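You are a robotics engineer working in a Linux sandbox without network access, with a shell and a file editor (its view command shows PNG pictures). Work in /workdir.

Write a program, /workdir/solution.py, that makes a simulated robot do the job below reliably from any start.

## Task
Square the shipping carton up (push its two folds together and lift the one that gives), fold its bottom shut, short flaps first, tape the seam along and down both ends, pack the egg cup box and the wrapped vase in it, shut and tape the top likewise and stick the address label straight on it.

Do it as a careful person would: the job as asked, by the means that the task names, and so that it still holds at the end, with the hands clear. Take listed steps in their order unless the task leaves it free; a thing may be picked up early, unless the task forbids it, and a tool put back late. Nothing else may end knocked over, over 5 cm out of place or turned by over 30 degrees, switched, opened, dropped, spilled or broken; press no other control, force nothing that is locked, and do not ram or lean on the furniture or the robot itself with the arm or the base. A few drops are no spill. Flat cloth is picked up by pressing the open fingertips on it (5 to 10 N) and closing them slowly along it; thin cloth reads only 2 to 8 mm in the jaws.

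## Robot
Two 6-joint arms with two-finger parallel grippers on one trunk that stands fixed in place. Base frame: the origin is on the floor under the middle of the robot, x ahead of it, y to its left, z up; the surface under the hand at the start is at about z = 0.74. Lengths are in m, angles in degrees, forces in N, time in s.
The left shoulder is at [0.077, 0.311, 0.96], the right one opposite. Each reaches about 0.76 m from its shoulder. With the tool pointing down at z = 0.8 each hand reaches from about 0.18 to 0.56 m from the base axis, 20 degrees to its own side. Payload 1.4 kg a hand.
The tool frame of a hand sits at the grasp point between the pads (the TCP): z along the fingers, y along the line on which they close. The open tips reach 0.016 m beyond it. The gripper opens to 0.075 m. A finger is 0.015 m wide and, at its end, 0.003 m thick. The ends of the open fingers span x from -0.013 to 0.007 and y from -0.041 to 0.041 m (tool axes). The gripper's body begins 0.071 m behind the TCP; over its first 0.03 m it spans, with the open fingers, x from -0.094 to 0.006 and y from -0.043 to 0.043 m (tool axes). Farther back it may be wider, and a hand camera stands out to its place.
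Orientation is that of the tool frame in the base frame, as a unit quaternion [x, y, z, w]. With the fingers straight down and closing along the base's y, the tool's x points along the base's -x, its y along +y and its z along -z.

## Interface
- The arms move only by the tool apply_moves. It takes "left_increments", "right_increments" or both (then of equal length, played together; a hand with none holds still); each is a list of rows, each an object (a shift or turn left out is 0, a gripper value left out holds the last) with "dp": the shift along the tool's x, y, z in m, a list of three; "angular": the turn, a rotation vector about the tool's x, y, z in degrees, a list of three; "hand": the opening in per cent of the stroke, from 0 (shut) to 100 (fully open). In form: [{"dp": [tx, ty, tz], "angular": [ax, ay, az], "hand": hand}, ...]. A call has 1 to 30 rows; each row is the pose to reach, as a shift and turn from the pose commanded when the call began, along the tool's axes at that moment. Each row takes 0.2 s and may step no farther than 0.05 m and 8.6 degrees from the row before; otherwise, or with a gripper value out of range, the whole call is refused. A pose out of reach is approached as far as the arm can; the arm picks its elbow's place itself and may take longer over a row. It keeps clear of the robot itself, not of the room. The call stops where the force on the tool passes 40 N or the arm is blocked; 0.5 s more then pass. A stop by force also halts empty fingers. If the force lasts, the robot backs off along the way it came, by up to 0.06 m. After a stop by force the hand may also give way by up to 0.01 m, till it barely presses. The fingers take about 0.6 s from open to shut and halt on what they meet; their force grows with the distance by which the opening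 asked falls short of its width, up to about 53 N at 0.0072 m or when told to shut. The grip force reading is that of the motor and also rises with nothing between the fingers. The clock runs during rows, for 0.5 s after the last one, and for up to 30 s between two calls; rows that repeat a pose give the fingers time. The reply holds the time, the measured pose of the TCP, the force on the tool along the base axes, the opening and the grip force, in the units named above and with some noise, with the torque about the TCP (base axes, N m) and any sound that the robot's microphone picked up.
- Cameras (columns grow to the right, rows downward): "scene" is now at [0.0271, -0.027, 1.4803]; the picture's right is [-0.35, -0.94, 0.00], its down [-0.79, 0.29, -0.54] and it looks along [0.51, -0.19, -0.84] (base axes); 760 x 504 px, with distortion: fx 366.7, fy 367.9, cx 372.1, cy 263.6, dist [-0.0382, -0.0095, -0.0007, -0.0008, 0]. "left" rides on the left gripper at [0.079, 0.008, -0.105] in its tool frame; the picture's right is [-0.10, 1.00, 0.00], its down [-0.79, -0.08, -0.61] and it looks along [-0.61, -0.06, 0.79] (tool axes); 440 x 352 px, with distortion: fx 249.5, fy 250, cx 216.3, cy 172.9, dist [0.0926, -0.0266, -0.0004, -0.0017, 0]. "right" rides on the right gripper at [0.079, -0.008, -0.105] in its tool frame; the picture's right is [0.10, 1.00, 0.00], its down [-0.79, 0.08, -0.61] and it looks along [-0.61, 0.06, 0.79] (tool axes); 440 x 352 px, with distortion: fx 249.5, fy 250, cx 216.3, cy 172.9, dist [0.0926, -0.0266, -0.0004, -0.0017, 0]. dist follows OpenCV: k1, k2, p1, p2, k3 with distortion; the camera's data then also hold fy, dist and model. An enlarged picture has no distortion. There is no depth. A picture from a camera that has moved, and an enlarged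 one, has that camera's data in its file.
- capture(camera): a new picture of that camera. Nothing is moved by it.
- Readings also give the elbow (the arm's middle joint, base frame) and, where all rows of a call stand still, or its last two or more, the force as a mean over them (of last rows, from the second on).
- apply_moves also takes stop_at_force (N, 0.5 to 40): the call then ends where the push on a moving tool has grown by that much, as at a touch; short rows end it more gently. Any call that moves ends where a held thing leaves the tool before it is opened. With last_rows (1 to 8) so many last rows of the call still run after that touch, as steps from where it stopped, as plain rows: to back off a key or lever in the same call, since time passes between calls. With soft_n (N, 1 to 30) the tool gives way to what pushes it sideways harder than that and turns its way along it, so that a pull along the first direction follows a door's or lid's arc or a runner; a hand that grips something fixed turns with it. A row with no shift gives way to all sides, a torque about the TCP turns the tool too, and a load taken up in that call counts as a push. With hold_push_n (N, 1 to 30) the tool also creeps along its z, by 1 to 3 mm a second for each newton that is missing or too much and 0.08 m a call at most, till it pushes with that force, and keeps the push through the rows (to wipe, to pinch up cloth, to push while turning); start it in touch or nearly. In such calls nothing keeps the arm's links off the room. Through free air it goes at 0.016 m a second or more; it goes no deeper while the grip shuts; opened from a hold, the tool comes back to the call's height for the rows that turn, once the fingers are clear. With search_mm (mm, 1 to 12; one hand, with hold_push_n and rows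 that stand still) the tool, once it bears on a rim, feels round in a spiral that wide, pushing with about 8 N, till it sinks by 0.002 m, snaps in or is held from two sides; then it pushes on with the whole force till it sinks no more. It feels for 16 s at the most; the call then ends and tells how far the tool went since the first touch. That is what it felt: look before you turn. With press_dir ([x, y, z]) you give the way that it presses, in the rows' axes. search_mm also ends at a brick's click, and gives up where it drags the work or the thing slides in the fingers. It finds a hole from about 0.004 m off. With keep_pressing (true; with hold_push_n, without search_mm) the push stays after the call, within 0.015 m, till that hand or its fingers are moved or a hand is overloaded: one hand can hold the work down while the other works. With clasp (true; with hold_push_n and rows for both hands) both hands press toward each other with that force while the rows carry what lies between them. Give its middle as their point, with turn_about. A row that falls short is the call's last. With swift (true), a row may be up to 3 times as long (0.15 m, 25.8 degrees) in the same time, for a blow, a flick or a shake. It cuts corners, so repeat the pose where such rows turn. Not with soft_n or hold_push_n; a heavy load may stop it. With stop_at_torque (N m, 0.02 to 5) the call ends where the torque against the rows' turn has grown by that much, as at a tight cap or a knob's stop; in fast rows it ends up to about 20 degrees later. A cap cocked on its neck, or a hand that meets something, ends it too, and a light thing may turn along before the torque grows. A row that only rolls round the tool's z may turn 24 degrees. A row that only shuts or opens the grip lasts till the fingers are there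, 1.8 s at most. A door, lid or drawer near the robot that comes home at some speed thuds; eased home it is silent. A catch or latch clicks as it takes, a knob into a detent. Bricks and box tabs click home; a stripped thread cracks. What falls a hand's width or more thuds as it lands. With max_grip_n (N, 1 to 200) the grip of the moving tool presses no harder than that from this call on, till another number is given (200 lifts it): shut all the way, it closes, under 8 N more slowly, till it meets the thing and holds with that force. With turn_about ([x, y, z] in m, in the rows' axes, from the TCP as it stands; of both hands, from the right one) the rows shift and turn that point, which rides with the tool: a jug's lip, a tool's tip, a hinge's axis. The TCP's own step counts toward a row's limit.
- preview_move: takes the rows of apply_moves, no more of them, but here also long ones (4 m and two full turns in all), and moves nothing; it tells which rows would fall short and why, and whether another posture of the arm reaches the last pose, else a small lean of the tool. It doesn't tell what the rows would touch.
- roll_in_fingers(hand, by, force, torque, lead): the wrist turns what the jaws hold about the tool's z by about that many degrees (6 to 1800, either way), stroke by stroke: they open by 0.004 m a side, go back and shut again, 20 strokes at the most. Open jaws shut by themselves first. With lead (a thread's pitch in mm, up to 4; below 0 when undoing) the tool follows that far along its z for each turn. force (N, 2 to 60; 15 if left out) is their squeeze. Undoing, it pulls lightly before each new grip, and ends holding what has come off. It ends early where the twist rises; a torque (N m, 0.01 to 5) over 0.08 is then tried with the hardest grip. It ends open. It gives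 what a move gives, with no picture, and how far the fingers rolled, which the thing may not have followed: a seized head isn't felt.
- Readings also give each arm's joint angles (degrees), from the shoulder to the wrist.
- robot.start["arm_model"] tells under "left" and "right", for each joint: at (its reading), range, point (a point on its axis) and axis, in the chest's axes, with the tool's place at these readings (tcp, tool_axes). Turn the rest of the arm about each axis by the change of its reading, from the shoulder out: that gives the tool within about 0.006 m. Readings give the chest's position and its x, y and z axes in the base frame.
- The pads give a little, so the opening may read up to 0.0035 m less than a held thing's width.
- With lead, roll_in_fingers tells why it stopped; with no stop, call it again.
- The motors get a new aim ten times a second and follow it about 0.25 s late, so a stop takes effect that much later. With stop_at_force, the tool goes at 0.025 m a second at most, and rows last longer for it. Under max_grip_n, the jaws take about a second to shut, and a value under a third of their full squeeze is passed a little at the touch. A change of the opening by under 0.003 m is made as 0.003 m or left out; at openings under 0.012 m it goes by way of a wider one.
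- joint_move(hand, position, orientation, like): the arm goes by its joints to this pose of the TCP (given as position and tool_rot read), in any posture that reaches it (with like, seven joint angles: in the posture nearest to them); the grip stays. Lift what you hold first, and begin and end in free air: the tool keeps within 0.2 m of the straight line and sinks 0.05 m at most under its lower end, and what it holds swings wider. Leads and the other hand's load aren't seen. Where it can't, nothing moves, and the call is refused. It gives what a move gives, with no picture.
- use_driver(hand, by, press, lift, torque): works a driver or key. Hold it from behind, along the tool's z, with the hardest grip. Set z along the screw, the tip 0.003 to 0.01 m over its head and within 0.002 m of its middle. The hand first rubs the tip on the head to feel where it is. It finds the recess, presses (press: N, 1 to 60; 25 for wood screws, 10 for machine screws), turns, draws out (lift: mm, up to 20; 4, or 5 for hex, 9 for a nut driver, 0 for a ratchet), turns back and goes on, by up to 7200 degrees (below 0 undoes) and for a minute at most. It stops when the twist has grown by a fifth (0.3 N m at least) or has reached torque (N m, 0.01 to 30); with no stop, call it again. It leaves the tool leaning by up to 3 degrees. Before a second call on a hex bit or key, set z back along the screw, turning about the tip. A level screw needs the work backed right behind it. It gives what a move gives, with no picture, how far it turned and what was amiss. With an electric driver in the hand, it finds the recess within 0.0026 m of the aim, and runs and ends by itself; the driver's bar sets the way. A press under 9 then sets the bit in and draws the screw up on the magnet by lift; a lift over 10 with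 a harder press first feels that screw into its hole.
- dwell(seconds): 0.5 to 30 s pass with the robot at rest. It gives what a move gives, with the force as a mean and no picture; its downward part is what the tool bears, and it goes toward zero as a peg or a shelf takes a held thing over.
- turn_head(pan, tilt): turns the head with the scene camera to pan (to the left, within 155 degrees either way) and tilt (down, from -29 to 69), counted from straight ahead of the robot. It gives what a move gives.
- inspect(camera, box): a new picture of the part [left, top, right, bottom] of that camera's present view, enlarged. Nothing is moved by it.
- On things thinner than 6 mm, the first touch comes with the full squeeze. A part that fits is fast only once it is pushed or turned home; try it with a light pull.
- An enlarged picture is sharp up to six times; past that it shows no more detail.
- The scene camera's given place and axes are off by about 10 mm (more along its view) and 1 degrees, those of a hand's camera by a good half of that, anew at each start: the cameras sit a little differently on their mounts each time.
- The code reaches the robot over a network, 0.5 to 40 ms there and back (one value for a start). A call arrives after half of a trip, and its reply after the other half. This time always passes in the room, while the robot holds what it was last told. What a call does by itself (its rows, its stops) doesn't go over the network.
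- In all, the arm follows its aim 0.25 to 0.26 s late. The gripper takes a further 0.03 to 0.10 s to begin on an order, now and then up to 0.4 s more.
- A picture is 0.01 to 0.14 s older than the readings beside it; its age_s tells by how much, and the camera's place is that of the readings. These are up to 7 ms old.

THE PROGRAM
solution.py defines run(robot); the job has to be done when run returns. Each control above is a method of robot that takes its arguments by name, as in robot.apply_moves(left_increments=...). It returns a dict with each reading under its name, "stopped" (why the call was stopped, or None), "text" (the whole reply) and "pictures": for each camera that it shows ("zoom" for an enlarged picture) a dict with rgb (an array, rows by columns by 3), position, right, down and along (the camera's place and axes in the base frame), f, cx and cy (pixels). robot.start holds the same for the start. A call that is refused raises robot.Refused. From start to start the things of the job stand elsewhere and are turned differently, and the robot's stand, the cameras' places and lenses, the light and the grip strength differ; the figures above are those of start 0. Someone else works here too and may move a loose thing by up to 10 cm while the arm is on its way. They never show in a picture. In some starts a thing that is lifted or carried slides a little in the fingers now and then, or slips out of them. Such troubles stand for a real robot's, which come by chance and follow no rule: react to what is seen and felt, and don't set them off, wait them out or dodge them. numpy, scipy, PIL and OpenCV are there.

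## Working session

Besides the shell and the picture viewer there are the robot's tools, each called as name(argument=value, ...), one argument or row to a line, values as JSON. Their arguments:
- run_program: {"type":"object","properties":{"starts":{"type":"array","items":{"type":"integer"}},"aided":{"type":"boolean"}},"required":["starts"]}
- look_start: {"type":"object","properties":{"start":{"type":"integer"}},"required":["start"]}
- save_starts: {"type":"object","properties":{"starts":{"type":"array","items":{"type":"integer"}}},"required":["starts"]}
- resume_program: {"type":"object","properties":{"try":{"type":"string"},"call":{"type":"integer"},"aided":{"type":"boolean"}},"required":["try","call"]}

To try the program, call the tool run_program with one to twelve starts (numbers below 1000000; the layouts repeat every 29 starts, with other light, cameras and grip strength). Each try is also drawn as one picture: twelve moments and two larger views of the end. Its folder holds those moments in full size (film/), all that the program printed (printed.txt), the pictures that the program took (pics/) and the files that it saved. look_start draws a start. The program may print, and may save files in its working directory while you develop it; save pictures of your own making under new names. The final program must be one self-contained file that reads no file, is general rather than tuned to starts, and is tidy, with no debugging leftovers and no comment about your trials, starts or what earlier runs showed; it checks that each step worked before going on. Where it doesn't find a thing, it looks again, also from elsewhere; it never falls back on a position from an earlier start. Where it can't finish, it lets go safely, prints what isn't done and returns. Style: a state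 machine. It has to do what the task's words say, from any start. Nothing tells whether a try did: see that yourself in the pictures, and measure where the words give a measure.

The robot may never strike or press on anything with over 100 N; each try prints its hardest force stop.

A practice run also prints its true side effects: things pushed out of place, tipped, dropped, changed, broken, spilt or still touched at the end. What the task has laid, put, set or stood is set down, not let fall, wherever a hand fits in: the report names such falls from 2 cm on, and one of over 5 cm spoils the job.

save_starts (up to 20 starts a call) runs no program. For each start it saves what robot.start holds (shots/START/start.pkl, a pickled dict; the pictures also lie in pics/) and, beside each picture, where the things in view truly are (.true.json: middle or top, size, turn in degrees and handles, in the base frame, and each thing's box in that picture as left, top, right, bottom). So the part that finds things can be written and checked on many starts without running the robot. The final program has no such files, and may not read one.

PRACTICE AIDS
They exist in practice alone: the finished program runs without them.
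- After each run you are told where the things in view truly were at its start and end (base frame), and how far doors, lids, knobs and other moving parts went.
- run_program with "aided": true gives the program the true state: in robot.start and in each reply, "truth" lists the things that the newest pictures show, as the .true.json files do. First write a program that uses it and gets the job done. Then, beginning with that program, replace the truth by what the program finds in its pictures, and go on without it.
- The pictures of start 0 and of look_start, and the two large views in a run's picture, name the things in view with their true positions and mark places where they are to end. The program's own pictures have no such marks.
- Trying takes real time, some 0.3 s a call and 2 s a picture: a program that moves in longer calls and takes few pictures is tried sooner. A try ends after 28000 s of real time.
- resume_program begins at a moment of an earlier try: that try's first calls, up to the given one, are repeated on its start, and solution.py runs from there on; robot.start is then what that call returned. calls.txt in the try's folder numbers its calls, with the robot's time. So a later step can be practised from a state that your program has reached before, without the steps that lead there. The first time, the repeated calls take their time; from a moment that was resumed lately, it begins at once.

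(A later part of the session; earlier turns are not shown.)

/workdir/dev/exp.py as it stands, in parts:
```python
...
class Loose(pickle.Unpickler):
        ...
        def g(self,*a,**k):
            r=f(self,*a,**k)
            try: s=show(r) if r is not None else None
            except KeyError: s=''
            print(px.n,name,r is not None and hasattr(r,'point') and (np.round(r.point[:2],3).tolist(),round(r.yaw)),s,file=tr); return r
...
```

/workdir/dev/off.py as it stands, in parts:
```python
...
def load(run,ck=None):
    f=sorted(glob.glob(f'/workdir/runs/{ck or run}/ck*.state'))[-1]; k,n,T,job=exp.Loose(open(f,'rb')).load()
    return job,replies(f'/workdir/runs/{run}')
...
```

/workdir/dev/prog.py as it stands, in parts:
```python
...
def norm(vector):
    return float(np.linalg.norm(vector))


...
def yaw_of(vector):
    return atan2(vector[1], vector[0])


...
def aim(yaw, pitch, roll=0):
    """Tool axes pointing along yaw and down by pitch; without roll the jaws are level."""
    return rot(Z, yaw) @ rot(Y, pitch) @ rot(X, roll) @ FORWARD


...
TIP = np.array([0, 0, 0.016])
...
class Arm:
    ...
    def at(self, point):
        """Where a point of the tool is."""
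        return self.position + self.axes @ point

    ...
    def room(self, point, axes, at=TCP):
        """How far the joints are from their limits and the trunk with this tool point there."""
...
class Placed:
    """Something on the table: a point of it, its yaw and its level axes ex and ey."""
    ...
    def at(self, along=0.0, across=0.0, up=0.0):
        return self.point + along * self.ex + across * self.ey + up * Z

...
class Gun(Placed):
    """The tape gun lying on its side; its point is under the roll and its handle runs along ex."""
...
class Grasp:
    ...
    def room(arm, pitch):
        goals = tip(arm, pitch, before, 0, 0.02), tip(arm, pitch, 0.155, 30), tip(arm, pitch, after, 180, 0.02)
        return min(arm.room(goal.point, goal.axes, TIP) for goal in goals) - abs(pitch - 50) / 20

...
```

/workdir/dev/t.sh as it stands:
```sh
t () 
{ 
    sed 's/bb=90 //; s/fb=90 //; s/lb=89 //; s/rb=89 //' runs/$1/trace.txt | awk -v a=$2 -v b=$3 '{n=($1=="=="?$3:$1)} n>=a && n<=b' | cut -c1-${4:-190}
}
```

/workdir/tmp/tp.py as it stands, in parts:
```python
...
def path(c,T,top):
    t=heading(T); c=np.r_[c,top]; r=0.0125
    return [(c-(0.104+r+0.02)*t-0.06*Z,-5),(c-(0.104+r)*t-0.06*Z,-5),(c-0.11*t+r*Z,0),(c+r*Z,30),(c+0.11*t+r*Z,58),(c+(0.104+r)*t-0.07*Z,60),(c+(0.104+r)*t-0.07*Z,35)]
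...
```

View /workdir/tmp/c.png

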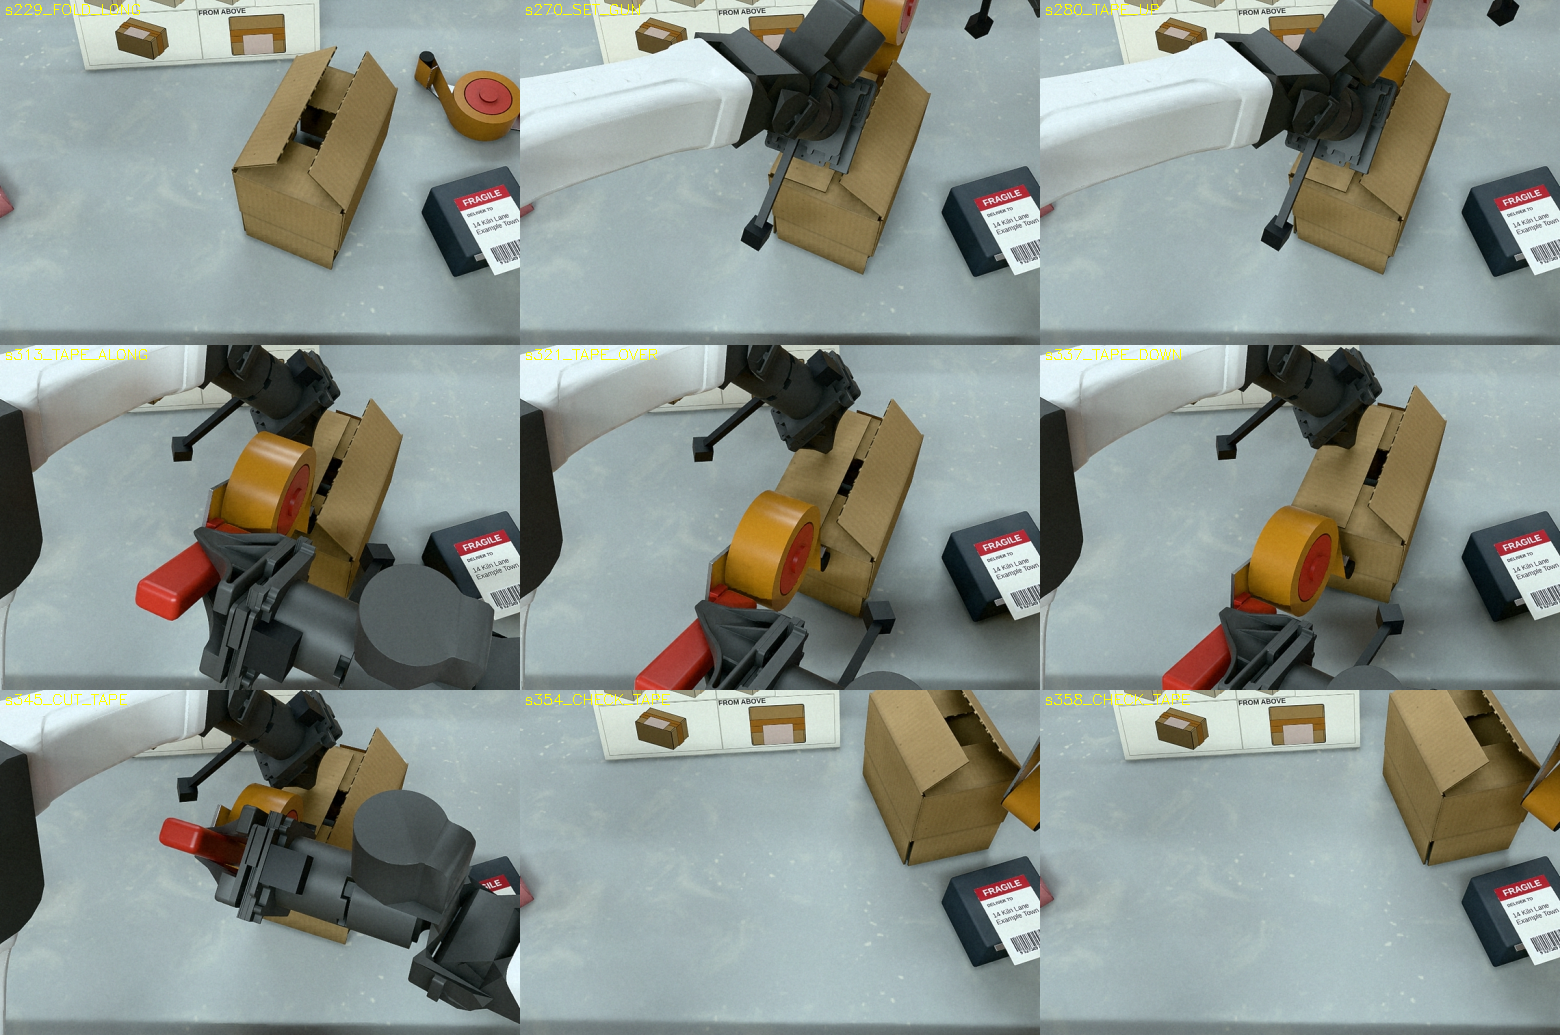

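```bash
cd /workdir; . dev/t.sh; cat runs/134_start1180/printed.txt | cut -c1-220 | tail -5; awk '/== REACH_GUN/{f=1} f' runs/134_start1180/trace.txt | head -50 | cut -c1-170; echo; grep -A14 "== TIDY" runs/134_start1177/trace.txt | head -60 | cut -c1-170; grep find_gun runs/134_start1177/trace.txt | head -1; cat tmp/lags5.txt
```

```text
Trouble while trying to get the tape gun within reach: the right hand cannot reach [ 0.81 -0.39  0.79].
Trouble while trying to get the tape gun within reach: the right hand cannot reach [ 0.81 -0.39  0.79].
Trouble while trying to get the tape gun within reach: the right hand cannot reach [ 0.81 -0.39  0.79].
Trouble while trying to get the tape gun within reach: the right hand cannot reach [ 0.81 -0.39  0.79].
 SURVEY@0 CLEAR@39 CLEAR@61 CLEAR@82 CLEAR@102 DRAW_IN@124 OPEN_UP@156 SQUARE@177 SQUARE@203 STAND_UP@206 FOLD_SHORT@224 FOLD_LONG@247 REACH_GUN@282 REACH_GUN@292 REACH_GUN@302 REACH_GUN@312 REACH_GUN@322 REACH_GUN@332 R
== REACH_GUN 282
283 look_at_gun:2410 | r [0.206,-0.559,0.996] d[-4,1,-4] r1 F[-1,1,-1] w0.0
285 measure_gun ([0.811, -0.371], -87) err [3.0, 2.0] 0.7
285 find_gun ([0.811, -0.371], -87) err [3.0, 2.0] 0.7
286 look_at_gun:2415 | r [0.332,-0.36,1.002] d[2,0,2] r0 F[1,0,-1] w0.0
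287 recover:2274 | l [0.331,0.358,1.003] d[0,-1,0] r0 F[-1,0,-1] w0.0 | r [0.332,-0.36,1.002] d[0,0,0] r0 F[0,-1,0] w0.0
288 recover:2279 | l [0.321,0.361,1.041] d[1,0,1] r1 F[0,0,0] w0.0
289 recover:2279 | r [0.323,-0.36,1.039] d[3,2,0] r1 F[1,0,-1] w0.0
290 recover:2279 | l [0.326,0.358,0.997] d[-4,-2,-3] r2 F[0,0,1] w0.0 | r [0.327,-0.359,0.994] d[-3,1,-6] r2 F[0,-1,1] w0.0
== REACH_GUN 292
293 look_at_gun:2410 | r [0.208,-0.558,0.994] d[-2,2,-6] r1 F[0,0,-1] w0.0
295 measure_gun ([0.811, -0.371], -87) err [3.0, 2.0] 0.7
295 find_gun ([0.811, -0.371], -87) err [3.0, 2.0] 0.7
296 look_at_gun:2415 | r [0.328,-0.36,1.003] d[-2,0,3] r1 F[2,-1,1] w0.0
297 recover:2274 | l [0.331,0.359,0.999] d[0,0,0] r0 F[-1,0,0] w0.0 | r [0.327,-0.361,1.003] d[-1,0,-1] r0 F[1,0,-1] w0.0
298 recover:2279 | l [0.323,0.363,1.036] d[4,2,1] r1 F[0,0,-1] w0.0
299 recover:2279 | r [0.318,-0.36,1.042] d[2,3,2] r1 F[1,1,-1] w0.0
300 recover:2279 | l [0.326,0.361,1.002] d[-4,1,2] r1 F[0,1,1] w0.0 | r [0.325,-0.36,0.999] d[-5,0,-1] r2 F[0,-2,0] w0.0
== REACH_GUN 302
303 look_at_gun:2410 | r [0.21,-0.558,0.995] d[0,2,-5] r1 F[0,2,-1] w0.0
305 measure_gun ([0.811, -0.371], -87) err [3.0, 3.0] 0.7
305 find_gun ([0.811, -0.371], -87) err [3.0, 3.0] 0.7
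306 look_at_gun:2415 | r [0.328,-0.36,1.002] d[-2,0,2] r1 F[1,1,0] w0.0
307 recover:2274 | l [0.33,0.364,1.003] d[0,1,0] r0 F[-1,0,-1] w0.0 | r [0.328,-0.36,1.002] d[-1,0,0] r1 F[0,0,0] w0.0
308 recover:2279 | l [0.318,0.365,1.041] d[-1,0,1] r1 F[0,0,-1] w0.0
309 recover:2279 | r [0.318,-0.361,1.041] d[1,1,2] r1 F[0,1,-1] w0.0
310 recover:2279 | l [0.326,0.362,0.997] d[-4,2,-3] r1 F[0,0,1] w0.0 | r [0.327,-0.358,0.996] d[-3,2,-4] r1 F[0,-1,1] w0.0
== REACH_GUN 312
313 look_at_gun:2410 | r [0.207,-0.56,0.997] d[-3,0,-3] r1 F[0,1,-1] w0.0
315 measure_gun ([0.81, -0.371], -87) err [3.0, 3.0] 0.7
315 find_gun ([0.81, -0.371], -87) err [3.0, 3.0] 0.7
316 look_at_gun:2415 | r [0.328,-0.361,1.001] d[-2,-1,1] r1 F[1,0,1] w0.0
317 recover:2274 | l [0.328,0.364,0.997] d[0,1,0] r0 F[0,-1,0] w0.0 | r [0.328,-0.361,1.001] d[0,0,0] r0 F[1,0,1] w0.0
318 recover:2279 | l [0.319,0.365,1.034] d[2,0,0] r1 F[0,-1,-1] w0.0
319 recover:2279 | r [0.317,-0.36,1.039] d[0,3,2] r1 F[0,1,-1] w0.0
320 recover:2279 | l [0.325,0.359,1.0] d[-5,-1,0] r1 F[0,1,1] w0.0 | r [0.324,-0.359,0.995] d[-6,1,-5] r2 F[0,1,1] w0.0
== REACH_GUN 322
323 look_at_gun:2410 | r [0.209,-0.559,0.994] d[-1,1,-6] r1 F[-1,1,-1] w0.0
325 measure_gun ([0.811, -0.371], -87) err [3.0, 2.0] 0.6
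325 find_gun ([0.811, -0.371], -87) err [3.0, 2.0] 0.6
326 look_at_gun:2415 | r [0.33,-0.36,1.001] d[0,0,1] r0 F[1,0,0] w0.0
327 recover:2274 | l [0.329,0.36,1.002] d[0,0,0] r0 F[0,0,0] w0.0 | r [0.33,-0.36,1.001] d[0,0,0] r0 F[0,-1,0] w0.0
328 recover:2279 | l [0.32,0.363,1.037] d[3,0,-2] r1 F[0,0,0] w0.0
329 recover:2279 | r [0.319,-0.361,1.038] d[0,1,2] r1 F[0,1,-1] w0.0
330 recover:2279 | l [0.327,0.357,0.993] d[-3,-3,-7] r2 F[-1,1,1] w0.0 | r [0.322,-0.357,0.994] d[-8,3,-6] r2 F[1,-1,1] w0.0
== REACH_GUN 332
333 look_at_gun:2410 | r [0.209,-0.559,0.997] d[-1,1,-3] r1 F[-1,1,0] w0.0
335 measure_gun ([0.81, -0.372], -87) err [3.0, 2.0] 0.8
335 find_gun ([0.81, -0.372], -87) err [3.0, 2.0] 0.8
336 look_at_gun:2415 | r [0.327,-0.36,1.003] d[-3,0,3] r0 F[1,0,0] w0.0

== TIDY2 751
752 look_at_gun:2410 | r [0.209,-0.559,0.995] d[-1,1,-5] r1 F[0,2,-1] w23.8
754 measure_gun ([0.829, -0.339], -97) err [-5.0, 3.0] 0.2
754 find_gun ([0.829, -0.339], -97) err [-5.0, 3.0] 0.2
755 look_at_gun:2415 | r [0.33,-0.361,1.002] d[0,-1,2] r1 F[1,-2,1] w23.8
756 recover:2274 | l [0.329,0.361,1.003] d[0,0,0] r0 F[-1,1,0] w0.0 | r [0.329,-0.36,1.001] d[-1,1,-1] r1 F[0,0,0] w23.8
757 recover:2279 | r [0.329,-0.36,1.001] d[-1,1,-1] r1 F[1,0,0] w38.8
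758 recover:2279 | l [0.319,0.362,1.041] d[2,-1,3] r1 F[-1,-1,-1] w0.0
759 recover:2279 | r [0.321,-0.362,1.04] d[2,0,2] r1 F[0,1,-1] w38.8
760 recover:2279 | l [0.326,0.359,0.996] d[-4,-1,-4] r2 F[0,1,1] w0.0 | r [0.325,-0.36,0.995] d[-5,0,-5] r2 F[-1,-1,2] w38.8
== TIDY2 762
763 look_at_gun:2410 | r [0.21,-0.559,0.996] d[0,1,-4] r1 F[0,1,-2] w38.8
765 measure_gun ([0.829, -0.339], -97) err [-5.0, 3.0] 0.1
765 find_gun ([0.829, -0.339], -97) err [-5.0, 3.0] 0.1
766 look_at_gun:2415 | r [0.33,-0.361,1.002] d[0,-1,2] r1 F[2,0,1] w38.8
767 recover:2274 | l [0.33,0.361,0.997] d[0,0,0] r0 F[-1,0,0] w0.0 | r [0.33,-0.361,1.002] d[0,0,0] r1 F[0,0,-1] w38.8
768 recover:2279 | r [0.33,-0.361,1.002] d[0,0,0] r1 F[0,-1,0] w53.8
769 recover:2279 | l [0.322,0.363,1.035] d[2,1,2] r1 F[0,0,-1] w0.0
770 recover:2279 | r [0.321,-0.362,1.039] d[2,1,1] r1 F[0,1,-1] w53.8
771 recover:2279 | l [0.325,0.358,1.0] d[-5,-2,0] r1 F[-1,1,1] w0.0 | r [0.326,-0.359,0.994] d[-4,1,-6] r2 F[0,-1,0] w53.8
== TIDY2 773
774 look_at_gun:2410 | r [0.21,-0.559,0.996] d[0,1,-4] r1 F[0,0,-1] w53.8
776 measure_gun ([0.829, -0.339], -97) err [-5.0, 3.0] 0.2
776 find_gun ([0.829, -0.339], -97) err [-5.0, 3.0] 0.2
777 look_at_gun:2415 | r [0.329,-0.36,1.001] d[-1,0,1] r1 F[2,-1,1] w53.8
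778 recover:2274 | l [0.33,0.36,1.001] d[0,0,0] r0 F[0,0,0] w0.0 | r [0.329,-0.361,1.001] d[-1,0,0] r0 F[0,0,-1] w53.8
779 recover:2279 | r [0.329,-0.36,1.001] d[0,1,0] r1 F[0,0,0] w68.8
780 recover:2279 | l [0.321,0.363,1.039] d[2,1,2] r1 F[1,0,-1] w0.0
781 recover:2279 | r [0.32,-0.362,1.039] d[2,1,2] r1 F[1,1,-2] w68.8
782 recover:2279 | l [0.325,0.359,0.995] d[-5,-1,-5] r2 F[0,1,1] w0.0 | r [0.325,-0.358,0.995] d[-5,2,-5] r2 F[0,-1,0] w68.8
== TIDY2 784
785 look_at_gun:2410 | r [0.21,-0.559,0.996] d[0,1,-4] r1 F[-2,1,0] w68.8
787 measure_gun ([0.829, -0.339], -97) err [-5.0, 3.0] 0.2
787 find_gun ([0.829, -0.339], -97) err [-5.0, 3.0] 0.2
788 look_at_gun:2415 | r [0.331,-0.359,1.002] d[1,1,2] r0 F[1,0,0] w68.8
789 recover:2274 | l [0.329,0.36,0.996] d[0,0,0] r0 F[-1,0,1] w0.0 | r [0.331,-0.359,1.002] d[0,0,0] r0 F[0,0,-1] w68.8
790 recover:2279 | r [0.331,-0.359,1.002] d[0,0,0] r0 F[0,0,0] w74.8
791 recover:2279 | l [0.319,0.362,1.033] d[1,0,1] r1 F[0,0,0] w0.0
792 recover:2279 | r [0.321,-0.359,1.038] d[2,1,0] r1 F[0,0,-2] w74.8
793 recover:2279 | l [0.329,0.358,0.997] d[-1,-2,-3] r1 F[0,0,1] w0.0 | r [0.329,-0.361,0.996] d[-1,-1,-4] r1 F[0,-1,0] w74.8
== TIDY2 795
796 look_at_gun:2410 | r [0.211,-0.558,0.996] d[1,2,-4] r1 F[0,1,-1] w74.8
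798 measure_gun ([0.829, -0.339], -97) err [-5.0, 3.0] 0.2
798 find_gun ([0.829, -0.339], -97) err [-5.0, 3.0] 0.2
799 look_at_gun:2415 | r [0.331,-0.36,1.001] d[1,0,1] r1 F[1,-1,2] w74.8
800 recover:2274 | l [0.33,0.358,0.997] d[0,0,0] r0 F[0,0,0] w0.0 | r [0.331,-0.36,1.001] d[0,-1,0] r0 F[-1,0,0] w74.8
801 recover:2279 | r [0.331,-0.36,1.001] d[0,-1,0] r0 F[-1,0,0] w74.8
802 recover:2279 | l [0.321,0.359,1.036] d[2,-1,2] r1 F[0,0,-1] w0.0
803 recover:2279 | r [0.321,-0.361,1.039] d[2,1,2] r1 F[0,1,-1] w74.8
804 recover:2279 | l [0.325,0.358,0.995] d[-5,-2,-5] r2 F[-1,1,0] w0.0 | r [0.325,-0.36,0.995] d[-5,0,-5] r2 F[0,0,1] w74.8
== TIDY2 806
807 look_at_gun:2410 | r [0.21,-0.559,0.996] d[0,1,-4] r1 F[-1,1,-2] w74.8
809 measure_gun ([0.829, -0.339], -97) err [-5.0, 3.0] 0.1
809 find_gun ([0.829, -0.339], -97) err [-5.0, 3.0] 0.1
810 look_at_gun:2415 | r [0.33,-0.361,1.001] d[0,-1,1] r1 F[1,-2,0] w74.8
811 recover:2274 | l [0.33,0.36,0.997] d[0,0,0] r0 F[-1,0,0] w0.0 | r [0.33,-0.36,1.001] d[0,0,0] r0 F[0,-1,0] w74.8
812 recover:2279 | r [0.33,-0.36,1.001] d[0,0,0] r0 F[-1,1,0] w74.8
813 recover:2279 | l [0.32,0.362,1.034] d[1,0,1] r1 F[0,-1,-1] w0.0
814 recover:2279 | r [0.321,-0.362,1.039] d[2,1,1] r1 F[1,1,-1] w74.8
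815 recover:2279 | l [0.327,0.359,0.999] d[-3,-1,-1] r1 F[0,0,1] w0.0 | r [0.328,-0.36,0.995] d[-2,0,-5] r1 F[-1,0,1] w74.8
35 find_gun ([0.743, -0.317], -99) err [-4.0, 2.0] -0.4
1175 238 fold_long_flaps 1687 r margin 7 lag 55 F 7.0 push True w 0.0 None
1175 239 fold_long_flaps 1689 l margin 6 lag 67 F 9.2 push True w 0.0 None
1175 239 fold_long_flaps 1689 r margin -7 lag 74 F 7.7 push True w 0.0 None
1175 277 find_the_end 2030 r margin 2 lag 56 F 6.0 push False w 3.7 None
1175 278 find_the_end 2031 r margin -4 lag 54 F 4.1 push False w 3.7 None
1175 286 roll 1990 r margin 5 lag 49 F 5.1 push True w 3.7 None
1175 288 up_the_end 2045 r margin 0 lag 45 F 3.3 push False w 3.7 None
1175 289 up_the_end 2046 r margin -14 lag 61 F 3.6 push False w 3.7 stopped in
1175 304 roll 1990 r margin -89 lag 136 F 3.6 push True w 3.7 None
1175 329 roll 1990 r margin -21 lag 79 F 6.0 push True w 3.7 None
1175 330 roll 1990 r margin -71 lag 132 F 6.8 push True w 3.7 None
1175 333 roll 1990 r margin -116 lag 183 F 7.9 push True w 3.7 None
1175 334 roll 1990 r margin -129 lag 192 F 6.9 push True w 3.7 None
1175 335 roll 1990 r margin -111 lag 177 F 7.7 push True w 3.7 None
1175 336 roll 1990 r margin -92 lag 154 F 6.6 push True w 3.7 None
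1175 339 roll 1990 r margin -87 lag 143 F 5.5 push True w 3.7 None
1175 340 roll 1990 r margin -82 lag 137 F 5.4 push True w 3.7 None
1175 341 roll 1990 r margin -93 lag 146 F 5.1 push True w 3.7 None
1175 336 roll 1990 r margin 8 lag 53 F 6.6 push True w 3.7 None
1175 339 roll 1990 r margin -47 lag 103 F 5.5 push True w 3.7 None
1175 340 roll 1990 r margin -112 lag 167 F 5.4 push True w 3.7 None
1175 344 lift_off 2111 r margin -31 lag 74 F 2.6 push False w 3.7 stopped in
1175 511 fold_short_flaps 1642 l margin 7 lag 56 F 7.2 push True w 0.0 None
1175 511 fold_short_flaps 1642 r margin 8 lag 49 F 5.9 push True w 0.0 None
1175 543 fold_long_flaps 1687 l margin 2 lag 68 F 8.5 push True w 0.0 None
1175 544 fold_long_flaps 1687 l margin 6 lag 71 F 9.9 push True w 0.0 None
1175 545 fold_long_flaps 1687 l margin -1 lag 55 F 5.2 push True w 0.0 None
1175 548 fold_long_flaps 1687 r margin 9 lag 47 F 5.6 push True w 0.0 None
1175 549 fold_long_flaps 1689 l margin 9 lag 65 F 9.5 push True w 0.0 None
1175 549 fold_long_flaps 1689 r margin 0 lag 68 F 8.1 push True w 0.0 None
1175 588 find_the_end 2031 r margin 8 lag 46 F 5.1 push False w 3.7 None
1175 589 find_the_end 2031 r margin -1 lag 49 F 3.9 push False w 3.7 None
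1175 597 roll 1990 r margin 6 lag 41 F 3.7 push True w 3.7 None
1175 599 up_the_end 2045 r margin 7 lag 45 F 4.7 push False w 3.7 None
1175 600 up_the_end 2046 r margin 0 lag 52 F 4.8 push False w 3.7 None
1175 609 roll 1990 r margin -100 lag 139 F 1.9 push True w 3.7 None
1175 634 roll 1990 r margin 6 lag 60 F 7.8 push True w 3.7 None
1175 635 roll 1990 r margin 2 lag 67 F 8.3 push True w 3.7 None
1175 636 roll 1990 r margin -8 lag 79 F 8.8 push True w 3.7 None
1175 637 roll 1990 r margin -19 lag 88 F 8.3 push True w 3.7 None
1175 640 roll 1990 r margin -46 lag 104 F 6.0 push True w 3.7 None
1175 641 roll 1990 r margin -107 lag 163 F 5.5 push True w 3.7 None
1175 642 roll 1990 r margin -195 lag 251 F 5.5 push True w 3.7 None
1175 643 roll 1990 r margin -295 lag 352 F 5.9 push True w 3.7 None
1175 644 roll 1990 r margin -500 lag 549 F 4.1 push True w 3.7 stopped in
1175 637 roll 1990 r margin 8 lag 61 F 8.3 push True w 3.7 None
1175 640 lift_off 2105 r margin 9 lag 50 F 6.0 push False w 3.7 None
1175 644 lift_off 2111 r margin -24 lag 73 F 4.1 push False w 3.7 stopped in
1186 97 drag_flat 1458 l margin 7 lag 58 F 7.4 push True w 0.0 None
1186 97 drag_flat 1458 r margin 6 lag 67 F 9.0 push True w 0.0 None
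1186 98 drag_flat 1458 r margin 7 lag 64 F 8.8 push True w 0.0 None
1186 100 drag_flat 1458 r margin 9 lag 68 F 10.0 push True w 0.0 None
1186 245 fold_long_flaps 1689 l margin 3 lag 68 F 8.6 push True w 0.0 None
1186 245 fold_long_flaps 1689 r margin -2 lag 74 F 8.9 push True w 0.0 None
1186 262 draw_gun 1797 r margin -41 lag 106 F 7.5 push True w 0.0 None
1186 277 draw_gun 1797 r margin -11 lag 59 F 3.9 push True w 0.0 None
1186 291 draw_gun 1797 r margin 3 lag 57 F 6.5 push True w 0.0 None
1186 306 draw_gun 1797 r margin -3 lag 59 F 5.5 push True w 0.0 None
1186 320 draw_gun 1797 r margin -7 lag 56 F 3.9 push True w 0.0 None
1186 336 draw_gun 1797 r margin -19 lag 64 F 3.4 push True w 0.0 None
1186 359 lift_gun 1904 r margin -2 lag 61 F 6.1 push False w 3.7 None
1186 360 lift_gun 1910 r margin 6 lag 48 F 5.0 push False w 3.7 None
1186 379 find_the_end 2031 r margin 3 lag 53 F 5.6 push False w 3.7 None
1186 387 roll 1990 r margin 8 lag 57 F 7.5 push True w 3.7 None
1186 390 up_the_end 2046 r margin 1 lag 49 F 4.3 push False w 3.7 None
1186 399 roll 1990 r margin -95 lag 147 F 4.7 push True w 3.7 None
1186 419 down_the_end 2083 l margin 5 lag 82 F 12.2 push True w 0.0 None
1186 424 roll 1990 r margin -19 lag 85 F 7.6 push True w 3.7 None
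1186 425 roll 1990 r margin -69 lag 134 F 7.4 push True w 3.7 None
1186 428 roll 1990 r margin -111 lag 178 F 8.0 push True w 3.7 None
1186 429 roll 1990 r margin -109 lag 182 F 9.2 push True w 3.7 None
1186 430 roll 1990 r margin -100 lag 167 F 8.0 push True w 3.7 None
1186 431 roll 1990 r margin -78 lag 146 F 8.0 push True w 3.7 None
1186 434 roll 1990 r margin -79 lag 136 F 5.7 push True w 3.7 None
1186 435 roll 1990 r margin -94 lag 146 F 4.7 push True w 3.7 None
1186 436 roll 1990 r margin -134 lag 187 F 4.8 push True w 3.7 None
1186 428 cut 2093 l margin 7 lag 80 F 12.2 push True w 0.0 None
1186 430 roll 1990 r margin 3 lag 65 F 8.0 push True w 3.7 None
1186 431 roll 1990 r margin 4 lag 63 F 8.0 push True w 3.7 None
1186 434 roll 1990 r margin -53 lag 110 F 5.7 push True w 3.7 None
1186 435 roll 1990 r margin -116 lag 168 F 4.7 push True w 3.7 None
1186 438 lift_off 2111 r margin -27 lag 76 F 4.1 push False w 3.7 stopped in
1186 491 lay_gun 1951 r margin 4 lag 51 F 5.4 push False w 3.7 None
1186 492 lay_gun 1951 r margin -33 lag 79 F 3.5 push False w 3.7 stopped in
1186 511 lay_gun 1951 r margin -25 lag 68 F 2.6 push False w 3.7 stopped in
1186 671 fold_short_flaps 1642 r margin 8 lag 53 F 6.8 push True w 0.0 None
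1186 702 fold_long_flaps 1687 l margin -2 lag 73 F 8.7 push True w 0.0 None
1186 703 fold_long_flaps 1687 l margin 6 lag 33 F 1.9 push True w 0.0 None
1186 738 draw_gun 1797 r margin -10 lag 57 F 3.8 push True w 0.0 None
1186 752 draw_gun 1797 r margin 0 lag 56 F 5.4 push True w 0.0 None
1186 768 draw_gun 1797 r margin -1 lag 53 F 4.7 push True w 0.0 None
1186 783 draw_gun 1797 r margin -12 lag 80 F 8.1 push True w 0.0 None
1186 806 lift_gun 1904 r margin 1 lag 56 F 5.6 push False w 3.7 None
1186 807 lift_gun 1910 r margin 5 lag 49 F 4.9 push False w 3.7 None
1186 832 swing 1713 r margin 8 lag 29 F 1.5 push True w 0.0 None
1186 859 lift_gun 1904 r margin 8 lag 54 F 6.8 push False w 3.7 None
1186 860 lift_gun 1910 r margin 6 lag 48 F 5.1 push False w 3.7 None
1186 868 hold 2008 l margin 5 lag 72 F 10.0 push True w 0.0 None
1186 870 approach 2026 r margin -19 lag 67 F 3.7 push False w 3.7 stopped in
1186 917 hold 2008 l margin 6 lag 37 F 2.6 push True w 0.0 None
1186 918 approach 2025 r margin -19 lag 63 F 3.1 push False w 3.7 stopped in
1176 116 drag_flat 1458 l margin 6 lag 57 F 6.9 push True w 0.0 None
1176 119 drag_flat 1458 l margin 5 lag 56 F 6.8 push True w 0.0 None
1176 244 fold_long_flaps 1687 r margin 4 lag 54 F 6.1 push True w 0.0 None
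1176 245 fold_long_flaps 1689 r margin -7 lag 75 F 7.9 push True w 0.0 None
1176 322 find_the_end 2030 r margin -6 lag 61 F 5.5 push False w 3.7 None
1176 323 find_the_end 2031 r margin -14 lag 70 F 5.5 push False w 3.7 None
1176 331 roll 1990 r margin 4 lag 43 F 3.8 push True w 3.7 None
1176 332 up_the_end 2045 r margin 8 lag 46 F 5.0 push False w 3.7 None
1176 333 up_the_end 2046 r margin -2 lag 54 F 4.8 push False w 3.7 None
1176 342 roll 1990 r margin -96 lag 145 F 4.0 push True w 3.7 None
1176 358 down_the_end 2083 l margin -5 lag 72 F 7.8 push True w 0.0 None
1176 362 roll 1990 r margin 3 lag 58 F 6.4 push True w 3.7 None
1176 363 roll 1990 r margin -29 lag 90 F 6.6 push True w 3.7 None
1176 364 roll 1990 r margin -76 lag 135 F 6.3 push True w 3.7 None
1176 367 roll 1990 r margin -115 lag 182 F 8.0 push True w 3.7 None
1176 368 roll 1990 r margin -121 lag 187 F 7.7 push True w 3.7 None
1176 369 roll 1990 r margin -102 lag 172 F 8.6 push True w 3.7 None
1176 370 roll 1990 r margin -85 lag 153 F 8.0 push True w 3.7 None
1176 373 roll 1990 r margin -84 lag 139 F 5.5 push True w 3.7 None
1176 374 roll 1990 r margin -92 lag 148 F 5.5 push True w 3.7 None
1176 375 roll 1990 r margin -114 lag 169 F 5.4 push True w 3.7 None
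1176 368 roll 1990 r margin 8 lag 58 F 7.7 push True w 3.7 None
1176 369 roll 1990 r margin 8 lag 63 F 8.6 push True w 3.7 None
1176 370 roll 1990 r margin 2 lag 65 F 8.0 push True w 3.7 None
1176 373 roll 1990 r margin -58 lag 114 F 5.5 push True w 3.7 None
1176 374 roll 1990 r margin -114 lag 170 F 5.5 push True w 3.7 None
1176 373 lift_off 2105 r margin 4 lag 52 F 5.5 push False w 3.7 None
1176 377 lift_off 2111 r margin -5 lag 56 F 4.6 push False w 3.7 None
```

```bash
cd /workdir; for d in runs/12[5-9]* runs/13[0-4]*; do [ -f $d/trace.txt ] && echo "${d:5} $(grep -B2 '== REACH_GUN' $d/trace.txt | grep find_box | sed 's/.*flaps \[[^,]*,[^,]*, \([0-9.-]*\), \([0-9.-]*\)\].*/\1,\2/' | tr '\n' ' ') | $(grep -B2 '== REACH_GUN' $d/trace.txt | grep find_box | grep -o ' [fb][bt]=[3-7][0-9]' | tr -d '\n') | $(grep '^==' $d/trace.txt | awk '{print $2}' | grep -A1 CHECK_TAPE | grep -v CHECK | grep -v '^--' | tr '\n' ' ')"; done; grep -n "def measure_box" -A45 dev/src/48_eyes.py
```

```text
125_start20  |  | 
125_start26  |  | 
126_start14  |  | 
126_start20  |  | 
126_start26  |  | 
127_start14  |  | 
127_start20  |  | 
127_start22  |  | 
127_start26  |  | 
128_start11  |  | LAY_GUN LAY_GUN2 
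128_start18  |  | 
128_start20  |  | LAY_GUN LAY_GUN2 
128_start23  |  | LAY_GUN LAY_GUN2 
129_start18  |  | 
129_start23  |  | 
129_start3  |  | 
129_start9  |  | 
130_start14 56.0,55.0 55.0,55.0  |  bb=53 fb=53 bt=53 ft=52 | LAY_GUN LAY_GUN2 
130_start22 55.0,55.0 54.0,55.0  |  bb=53 fb=53 bt=52 ft=52 | LAY_GUN LAY_GUN2 
130_start23 53.0,53.0 54.0,54.0  |  bb=53 fb=53 bt=53 ft=52 | LAY_GUN LAY_GUN2 
130_start3 54.0,54.0 54.0,54.0  |  bb=53 fb=53 bt=53 ft=52 | LAY_GUN LAY_GUN2 
133_start1017 54.0,53.0 54.0,54.0  |  bb=53 fb=53 bt=52 ft=52 | LAY_GUN LAY_GUN2 
133_start1160 54.0,53.0 55.0,54.0  |  bb=53 fb=52 bt=53 ft=52 | LAY_GUN LAY_GUN2 
133_start1166 53.0,53.0 54.0,54.0  |  bb=53 fb=53 bt=52 ft=52 | LAY_GUN LAY_GUN2 
133_start1167 53.0,54.0 54.0,55.0  |  bb=53 fb=53 bt=53 ft=52 | LAY_GUN LAY_GUN2 
133_start1169 54.0,54.0 55.0,54.0  |  bb=53 fb=53 bt=53 ft=52 | LAY_GUN LAY_GUN2 
133_start1170 53.0,49.0 55.0,55.0  |  bb=53 fb=53 bt=52 ft=52 | LAY_GUN LAY_GUN2 
133_start1172 55.0,53.0 55.0,53.0  |  bb=53 fb=53 bt=52 ft=52 | LAY_GUN LAY_GUN2 
133_start1173 55.0,54.0 55.0,53.0  |  bb=53 fb=53 bt=52 ft=52 | LAY_GUN LAY_GUN2 
134_start1174 55.0,54.0 53.0,54.0  |  bb=53 fb=53 bt=53 ft=52 | LAY_GUN LAY_GUN2 
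134_start1175 54.0,50.0 54.0,54.0  |  bb=53 fb=53 bt=53 ft=52 | LAY_GUN LAY_GUN2 
134_start1176 55.0,52.0 56.0,53.0  |  bb=53 fb=53 bt=52 ft=52 | LAY_GUN LAY_GUN2 
134_start1177 55.0,54.0 55.0,53.0  |  bb=53 fb=53 bt=53 ft=52 | LAY_GUN LAY_GUN2 
134_start1178 56.0,55.0 54.0,54.0  |  bb=53 fb=53 bt=52 ft=52 | LAY_GUN LAY_GUN2 
134_start1180 55.0,53.0  |  bb=53 fb=53 | 
134_start1181 53.0,57.0 52.0,55.0  |  bb=53 fb=53 bt=52 ft=52 | LAY_GUN LAY_GUN2 
134_start1184 54.0,54.0 54.0,54.0  |  bb=53 fb=53 bt=53 ft=52 | LAY_GUN LAY_GUN2 
134_start1185 55.0,54.0 54.0,54.0  |  bb=53 fb=53 bt=53 ft=52 | LAY_GUN LAY_GUN2 
134_start1186 55.0,53.0 86.0,37.0 88.0,37.0  |  bb=53 fb=53 bt=36 bt=36 | LAY_GUN 
134_start1187 54.0,54.0 54.0,54.0  |  bb=53 fb=53 bt=52 ft=52 | LAY_GUN LAY_GUN2 
134_start1188 41.0,54.0  |  bb=52 fb=41 | SET_GUN 
120:    def measure_box(self, guess):
121-        def box(x, y, yaw, skew, *flaps):
122-            return Box(x, y, yaw, guess.high, skew, flaps)
123-
124-        picture = self.look(guess.at(up=0.11), 0.62)
125-        score = self.card(picture)
126-        if min(guess.flaps) > 65:
127-            others = self.paper(picture, guess.point) > 0
128-        else:
129-            others = self.shaded(picture, EGG_BOX) | self.shaded(picture, VASE)
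130-        score[others & (picture.outline(guess.shape()) > 0)] = 0
131-        fit = picture.fit(score, lambda *values: box(*values, guess.skew, *guess.flaps).shape(),
132-                          (*guess.point[:2], guess.yaw), (0.03, 0.03, 15))
133-        fit = picture.fit(score, lambda *values: box(*values).shape(),
134-                          (*fit.values, guess.skew, *guess.flaps), (0.006, 0.006, 4, 3, 14, 14, 14, 14))
135-        return box(*fit.values) if fit.fill > 0.8 and fit.spill < 0.15 else None
136-
137-    def find_box(self, guess):
138-        def guesses(picture):
139-            for blob in self.patches(picture, self.card(picture) > 0, guess.high / 2, 0.26, 0.22)[:1]:
140-                for turn in (0, 45, -45):
141-                    yield Box(*blob.centre[:2], guess.yaw + turn, guess.high, guess.skew, guess.flaps)
142-
143-        return self.measure_box(guess) or self.search("standing carton", guesses, self.measure_box)
144-
145-    # The wares, the label and the tape gun
146-
147-    @staticmethod
148-    def wrapping(picture, ware):
149-        """Where the ware's colour is; in glare, pink keeps a blush and mint turns white."""
150-        washed = ramp(picture.blush / 9 - 1) * (-0.5 if ware == VASE else 1)
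151-        score = np.where(picture.glare, washed, picture.coloured(ware.colour))
152-        if ware == VASE:
153-            score[(picture.coloured(BROWN) > -0.5) | picture.dazzled()] = 0
154-        return score
155-
156-    @staticmethod
157-    def shaded(picture, ware):
158-        return picture.coloured(ware.colour._replace(value=0.25)) > 0
159-
160-    def item_guesses(self, picture, ware):
161-        mask = (self.wrapping(picture, ware) > 0) & ((picture.coloured(MINT) > -1) | (ware != VASE))
162-        mask = cv2.morphologyEx(mask.astype(np.uint8), cv2.MORPH_OPEN, disc(2))
163-        if ware == VASE:
164-            band = (picture.coloured(BROWN) > -0.5) & (cv2.dilate(mask, disc(0.028 * picture.table_scale())) > 0)
165-            mask = cv2.morphologyEx(mask | band, cv2.MORPH_CLOSE, disc(2))
```

```bash
cd /workdir; . dev/t.sh; grep -n "find_gun\|measure_gun\|^== \(TIDY\|REACH_GUN\|LAY_GUN\|TAKE_GUN\)" runs/134_start1177/trace.txt | uniq -f1 | head -50 | cut -c1-120; grep -v "^Trouble while trying to put" runs/134_start1177/printed.txt | cut -c1-200; echo; for r in 128_start20 127_start20 134_start1180; do grep "find_gun" runs/$r/trace.txt | head -8 | cut -c1-100; echo; done; sed -n '/^class Gun/,/^class [A-Z][a-z]*Gun/p' dev/src/45_things.py; cat tmp/map2.py
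```

```text
17:35 measure_gun ([0.743, -0.317], -99) err [-4.0, 2.0] -0.4
18:35 find_gun ([0.743, -0.317], -99) err [-4.0, 2.0] -0.4
197:== REACH_GUN 232
199:235 measure_gun ([0.743, -0.317], -99) err [-4.0, 2.0] -0.3
200:235 find_gun ([0.743, -0.317], -99) err [-4.0, 2.0] -0.3
203:238 measure_gun ([0.751, -0.308], -99) err [5.0, 11.0] 0.4
211:== REACH_GUN 247
213:250 measure_gun ([0.69, -0.306], -111) err [-3.0, 2.0] 0.2
214:250 find_gun ([0.69, -0.306], -111) err [-3.0, 2.0] 0.2
216:== TAKE_GUN 253
218:255 measure_gun ([0.698, -0.3], -111) err [5.0, 8.0] -0.0
236:== REACH_GUN 276
238:279 measure_gun ([0.69, -0.307], -106) err [-3.0, 2.0] -0.2
239:279 find_gun ([0.69, -0.307], -106) err [-3.0, 2.0] -0.2
241:== TAKE_GUN 282
243:284 measure_gun ([0.697, -0.302], -107) err [4.0, 7.0] -0.6
257:== REACH_GUN 301
258:== TAKE_GUN 303
328:== LAY_GUN 381
494:== REACH_GUN2 566
496:569 measure_gun ([0.687, -0.3], -105) err [-3.0, 2.0] -0.2
497:569 find_gun ([0.687, -0.3], -105) err [-3.0, 2.0] -0.2
499:== TAKE_GUN2 572
501:574 measure_gun ([0.694, -0.295], -105) err [4.0, 7.0] -0.5
580:== LAY_GUN2 661
592:== LAY_GUN2 676
662:== TIDY2 751
664:754 measure_gun ([0.829, -0.339], -97) err [-5.0, 3.0] 0.2
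665:754 find_gun ([0.829, -0.339], -97) err [-5.0, 3.0] 0.2
672:== TIDY2 762
674:765 measure_gun ([0.829, -0.339], -97) err [-5.0, 3.0] 0.1
675:765 find_gun ([0.829, -0.339], -97) err [-5.0, 3.0] 0.1
682:== TIDY2 773
684:776 measure_gun ([0.829, -0.339], -97) err [-5.0, 3.0] 0.2
685:776 find_gun ([0.829, -0.339], -97) err [-5.0, 3.0] 0.2
692:== TIDY2 784
694:787 measure_gun ([0.829, -0.339], -97) err [-5.0, 3.0] 0.2
695:787 find_gun ([0.829, -0.339], -97) err [-5.0, 3.0] 0.2
702:== TIDY2 795
704:798 measure_gun ([0.829, -0.339], -97) err [-5.0, 3.0] 0.2
705:798 find_gun ([0.829, -0.339], -97) err [-5.0, 3.0] 0.2
712:== TIDY2 806
714:809 measure_gun ([0.829, -0.339], -97) err [-5.0, 3.0] 0.1
715:809 find_gun ([0.829, -0.339], -97) err [-5.0, 3.0] 0.1
722:== TIDY2 817
724:820 measure_gun ([0.829, -0.339], -97) err [-5.0, 3.0] 0.2
725:820 find_gun ([0.829, -0.339], -97) err [-5.0, 3.0] 0.2
Trouble while trying to take the tape gun: the move was stopped: stopped in row 7 (right hand): the held thing left the tool; the commanded pose is now the measured one.
Trouble while trying to take the tape gun: the move was stopped: stopped in row 6 (right hand): the held thing left the tool; the commanded pose is now the measured one.
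  ~ 369 heard: snap
  ~ 603 heard: rip, snap, rip
  ~ 643 heard: snap, rip
  ~ 649 heard: snap
Trouble while trying to lay the tape gun down: the move was stopped: stopped in row 6 (right hand): the held thing left the tool; the commanded pose is now the measured one.
 SURVEY@0 CLEAR@39 CLEAR@62 DRAW_IN@81 OPEN_UP@98 SQUARE@119 SQUARE@143 STAND_UP@146 FOLD_SHORT@163 FOLD_LONG@196 REACH_GUN@232 REACH_GUN@247 TAKE_GUN@253 REACH_GUN@276 TAKE_GUN@282 REACH_GUN@301 TAKE

35 find_gun ([0.808, -0.368], -87) err [0.0, 6.0] 0.6
281 find_gun ([0.807, -0.368], -87) err [-0.0, 6.0] 0.7
294 find_gun ([0.79, -0.337], -94) err [0.0, 6.0] 0.1
309 find_gun ([0.741, -0.328], -106) err [1.0, 4.0] 0.2
323 find_gun ([0.678, -0.318], -104) err [1.0, 4.0] 0.4
598 find_gun ([0.671, -0.316], -101) err [2.0, 3.0] 0.5
781 find_gun ([0.693, -0.329], -98) err [1.0, 4.0] 0.2
794 find_gun ([0.762, -0.345], -92) err [0.0, 5.0] 0.4

35 find_gun ([0.807, -0.369], -87) err [0.0, 4.0] 0.7
40 find_gun ([0.808, -0.37], -87) err [0.0, 4.0] 0.7
52 find_gun ([0.793, -0.342], -93) err [0.0, 3.0] 0.0
64 find_gun ([0.758, -0.299], -103) err [0.0, 4.0] 0.9
78 find_gun ([0.697, -0.296], -110) err [1.0, 2.0] -0.1
111 find_gun ([0.695, -0.302], -91) err [1.0, 3.0] 0.6
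128 find_gun ([0.76, -0.32], -61) err [-0.0, 2.0] 0.2
141 find_gun ([0.748, -0.318], -63) err [-0.0, 2.0] 0.7

35 find_gun ([0.81, -0.371], -87) err [3.0, 2.0] 0.9
285 find_gun ([0.811, -0.371], -87) err [3.0, 2.0] 0.7
295 find_gun ([0.811, -0.371], -87) err [3.0, 2.0] 0.7
305 find_gun ([0.811, -0.371], -87) err [3.0, 3.0] 0.7
315 find_gun ([0.81, -0.371], -87) err [3.0, 3.0] 0.7
325 find_gun ([0.811, -0.371], -87) err [3.0, 2.0] 0.6
335 find_gun ([0.81, -0.372], -87) err [3.0, 2.0] 0.8
345 find_gun ([0.811, -0.371], -87) err [3.0, 2.0] 0.6

class Gun(Placed):
    """The tape gun lying on its side; its point is under the roll and its handle runs along ex."""

    RADIUS, MIDDLE, TOP = 0.055, 0.029, 0.054
    WEIGHT, ROLLER = (0.017, 0.009), np.array([-0.106, 0.061, 0])
    HUB = np.array([0.038 * heading(a) + 0.025 * Z for a in range(0, 360, 20)])
    HANDLE = cuboid(np.array([0.129, 0.026, 0]), np.eye(3), (0.118, 0.02, 0.032), 0.002)

    @classmethod
    def red_parts(cls, origin, axes):
        return [origin + part @ axes.T for part in (cls.HUB, cls.HANDLE)]

    def __init__(self, x, y, yaw):
        super().__init__(x, y, yaw)
        self.centre = self.at(0.035, 0.009)

    def shape(self):
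        return self.red_parts(self.at(up=self.MIDDLE), rot(Z, self.yaw))


class HeldGun:
import sys,re,pickle,time; sys.path.insert(0,'/workdir/dev')
from layouts import *
import prog
R=Arm('right'); held=HeldGun()
class Rg: right=R
D=pickle.load(open('/workdir/tmp/gunlayouts.pkl','rb'))
for k,(a,b) in sorted(D.items()):
    home=g=Gun(*a); F=Feeder(Label(*b)); log=[]
    def draw(rig,eyes,gun,goal,seat,shift,press,pull):
        global g
        if press>5: g=Gun(*(gun.point+shift)[:2],gun.yaw); log.append('drag %.2f'%norm(shift))
        else: t=-np.degrees(norm(shift)/0.085); g=Gun(*(gun.at(0.025)-0.025*heading(gun.yaw+t))[:2],gun.yaw+t); log.append('turn %d'%t)
    def shove(rig,eyes,gun,spot,shift):
        global g
        t=np.degrees(norm(shift)/0.11); g=Gun(*gun.point[:2],gun.yaw+t); log.append('turn %d'%t)
    prog.draw_gun=draw; prog.shove_gun=shove
    while not handle_tilt(R,g) and len(log)<8: coax_gun(Rg,None,g,F)
    t0=time.time(); p,t=laying_place(R,held,g,F); q,u=laying_place(R,held,home,F)
    print(k,log,'gap %.3f'%F.gap(g),'| mid',np.round((p.point-g.point)[:2],2),round(p.yaw-g.yaw),t,handle_tilt(R,p),'| home %.3f'%norm(q.centre-home.centre),round(q.yaw-home.yaw),u,'gap %.3f'%F.gap(q),'%.1fs'%(time.time()-t0))
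```

```bash
cd /workdir; cat > tmp/far.py <<'EOF'
import sys,glob,pickle; sys.path.insert(0,'/workdir/dev')
from prog import *
import exp
for run in('134_start1180','134_start1177','128_start20'):
    f=sorted(glob.glob(f'/workdir/runs/{run}/ck*.state'))[-1]; k,n,T,job=exp.Loose(open(f,'rb')).load()
    a=job.rig.right; g=job.gun if '1177' in run else job.gun_home
    print(run,a.base.round(3),a.offsets.round(1),g.point.round(3),norm((g.point-a.base)[:2]).round(3))
    roll=Placed(*g.point[:2],yaw_of(g.point-a.base))
    for r in(90,-90):
      for dy in(-14,-7,0,7,14):
        out=[]
        for pitch in(30,25,20,15):
            xs=[x for x in np.arange(-0.04,0.03,0.001) if a.room(roll.at(x,-0.024,Gun.TOP),aim(roll.yaw+dy,pitch,r),TIP)>=2]
            ys=[x for x in np.arange(-0.04,0.03,0.001) if a.room(roll.at(x,-0.024,Gun.TOP),aim(roll.yaw+dy,pitch,r),TIP)>=-2]
            out.append((round(1000*max(xs)) if xs else None,round(1000*max(ys)) if ys else None))
        print('  ',r,dy,out)
EOF
python3 tmp/far.py; python3 -c "
import sys; sys.path.insert(0,'/workdir/dev')
from prog import *
print(aim(0,20,90).round(2))"; ls runs/127_start20/s*.png | head -30 | tr '\n' ' '
```

```text
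[[-0.    0.34  0.94]
 [ 1.    0.    0.  ]
 [-0.    0.94 -0.34]]
runs/127_start20/s114_nudge_gu1801.png runs/127_start20/s117_nudge_gu1803.png runs/127_start20/s119_nudge_gu1804.png runs/127_start20/s121_nudge_gu1805.png runs/127_start20/s123_nudge_gu1806.png runs/127_start20/s125_nudge_gu1807.png runs/127_start20/s157_nudge_gu1801.png runs/127_start20/s160_nudge_gu1803.png runs/127_start20/s162_nudge_gu1804.png runs/127_start20/s164_nudge_gu1804.png runs/127_start20/s166_nudge_gu1804.png runs/127_start20/s168_nudge_gu1805.png runs/127_start20/s170_nudge_gu1806.png runs/127_start20/s172_nudge_gu1807.png runs/127_start20/s178_nudge_gu1801.png runs/127_start20/s181_nudge_gu1803.png runs/127_start20/s183_nudge_gu1804.png runs/127_start20/s185_nudge_gu1804.png runs/127_start20/s187_nudge_gu1804.png runs/127_start20/s189_nudge_gu1805.png runs/127_start20/s191_nudge_gu1806.png runs/127_start20/s193_nudge_gu1807.png Traceback (most recent call last):
  File "/workdir/tmp/far.py", line 7, in <module>
    print(run,a.base.round(3),a.offsets.round(1),g.point.round(3),norm((g.point-a.base)[:2]).round(3))
                                                                  ^^^^^^^^^^^^^^^^^^^^^^^^^^^^^^^^
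AttributeError: 'float' object has no attribute 'round'
```

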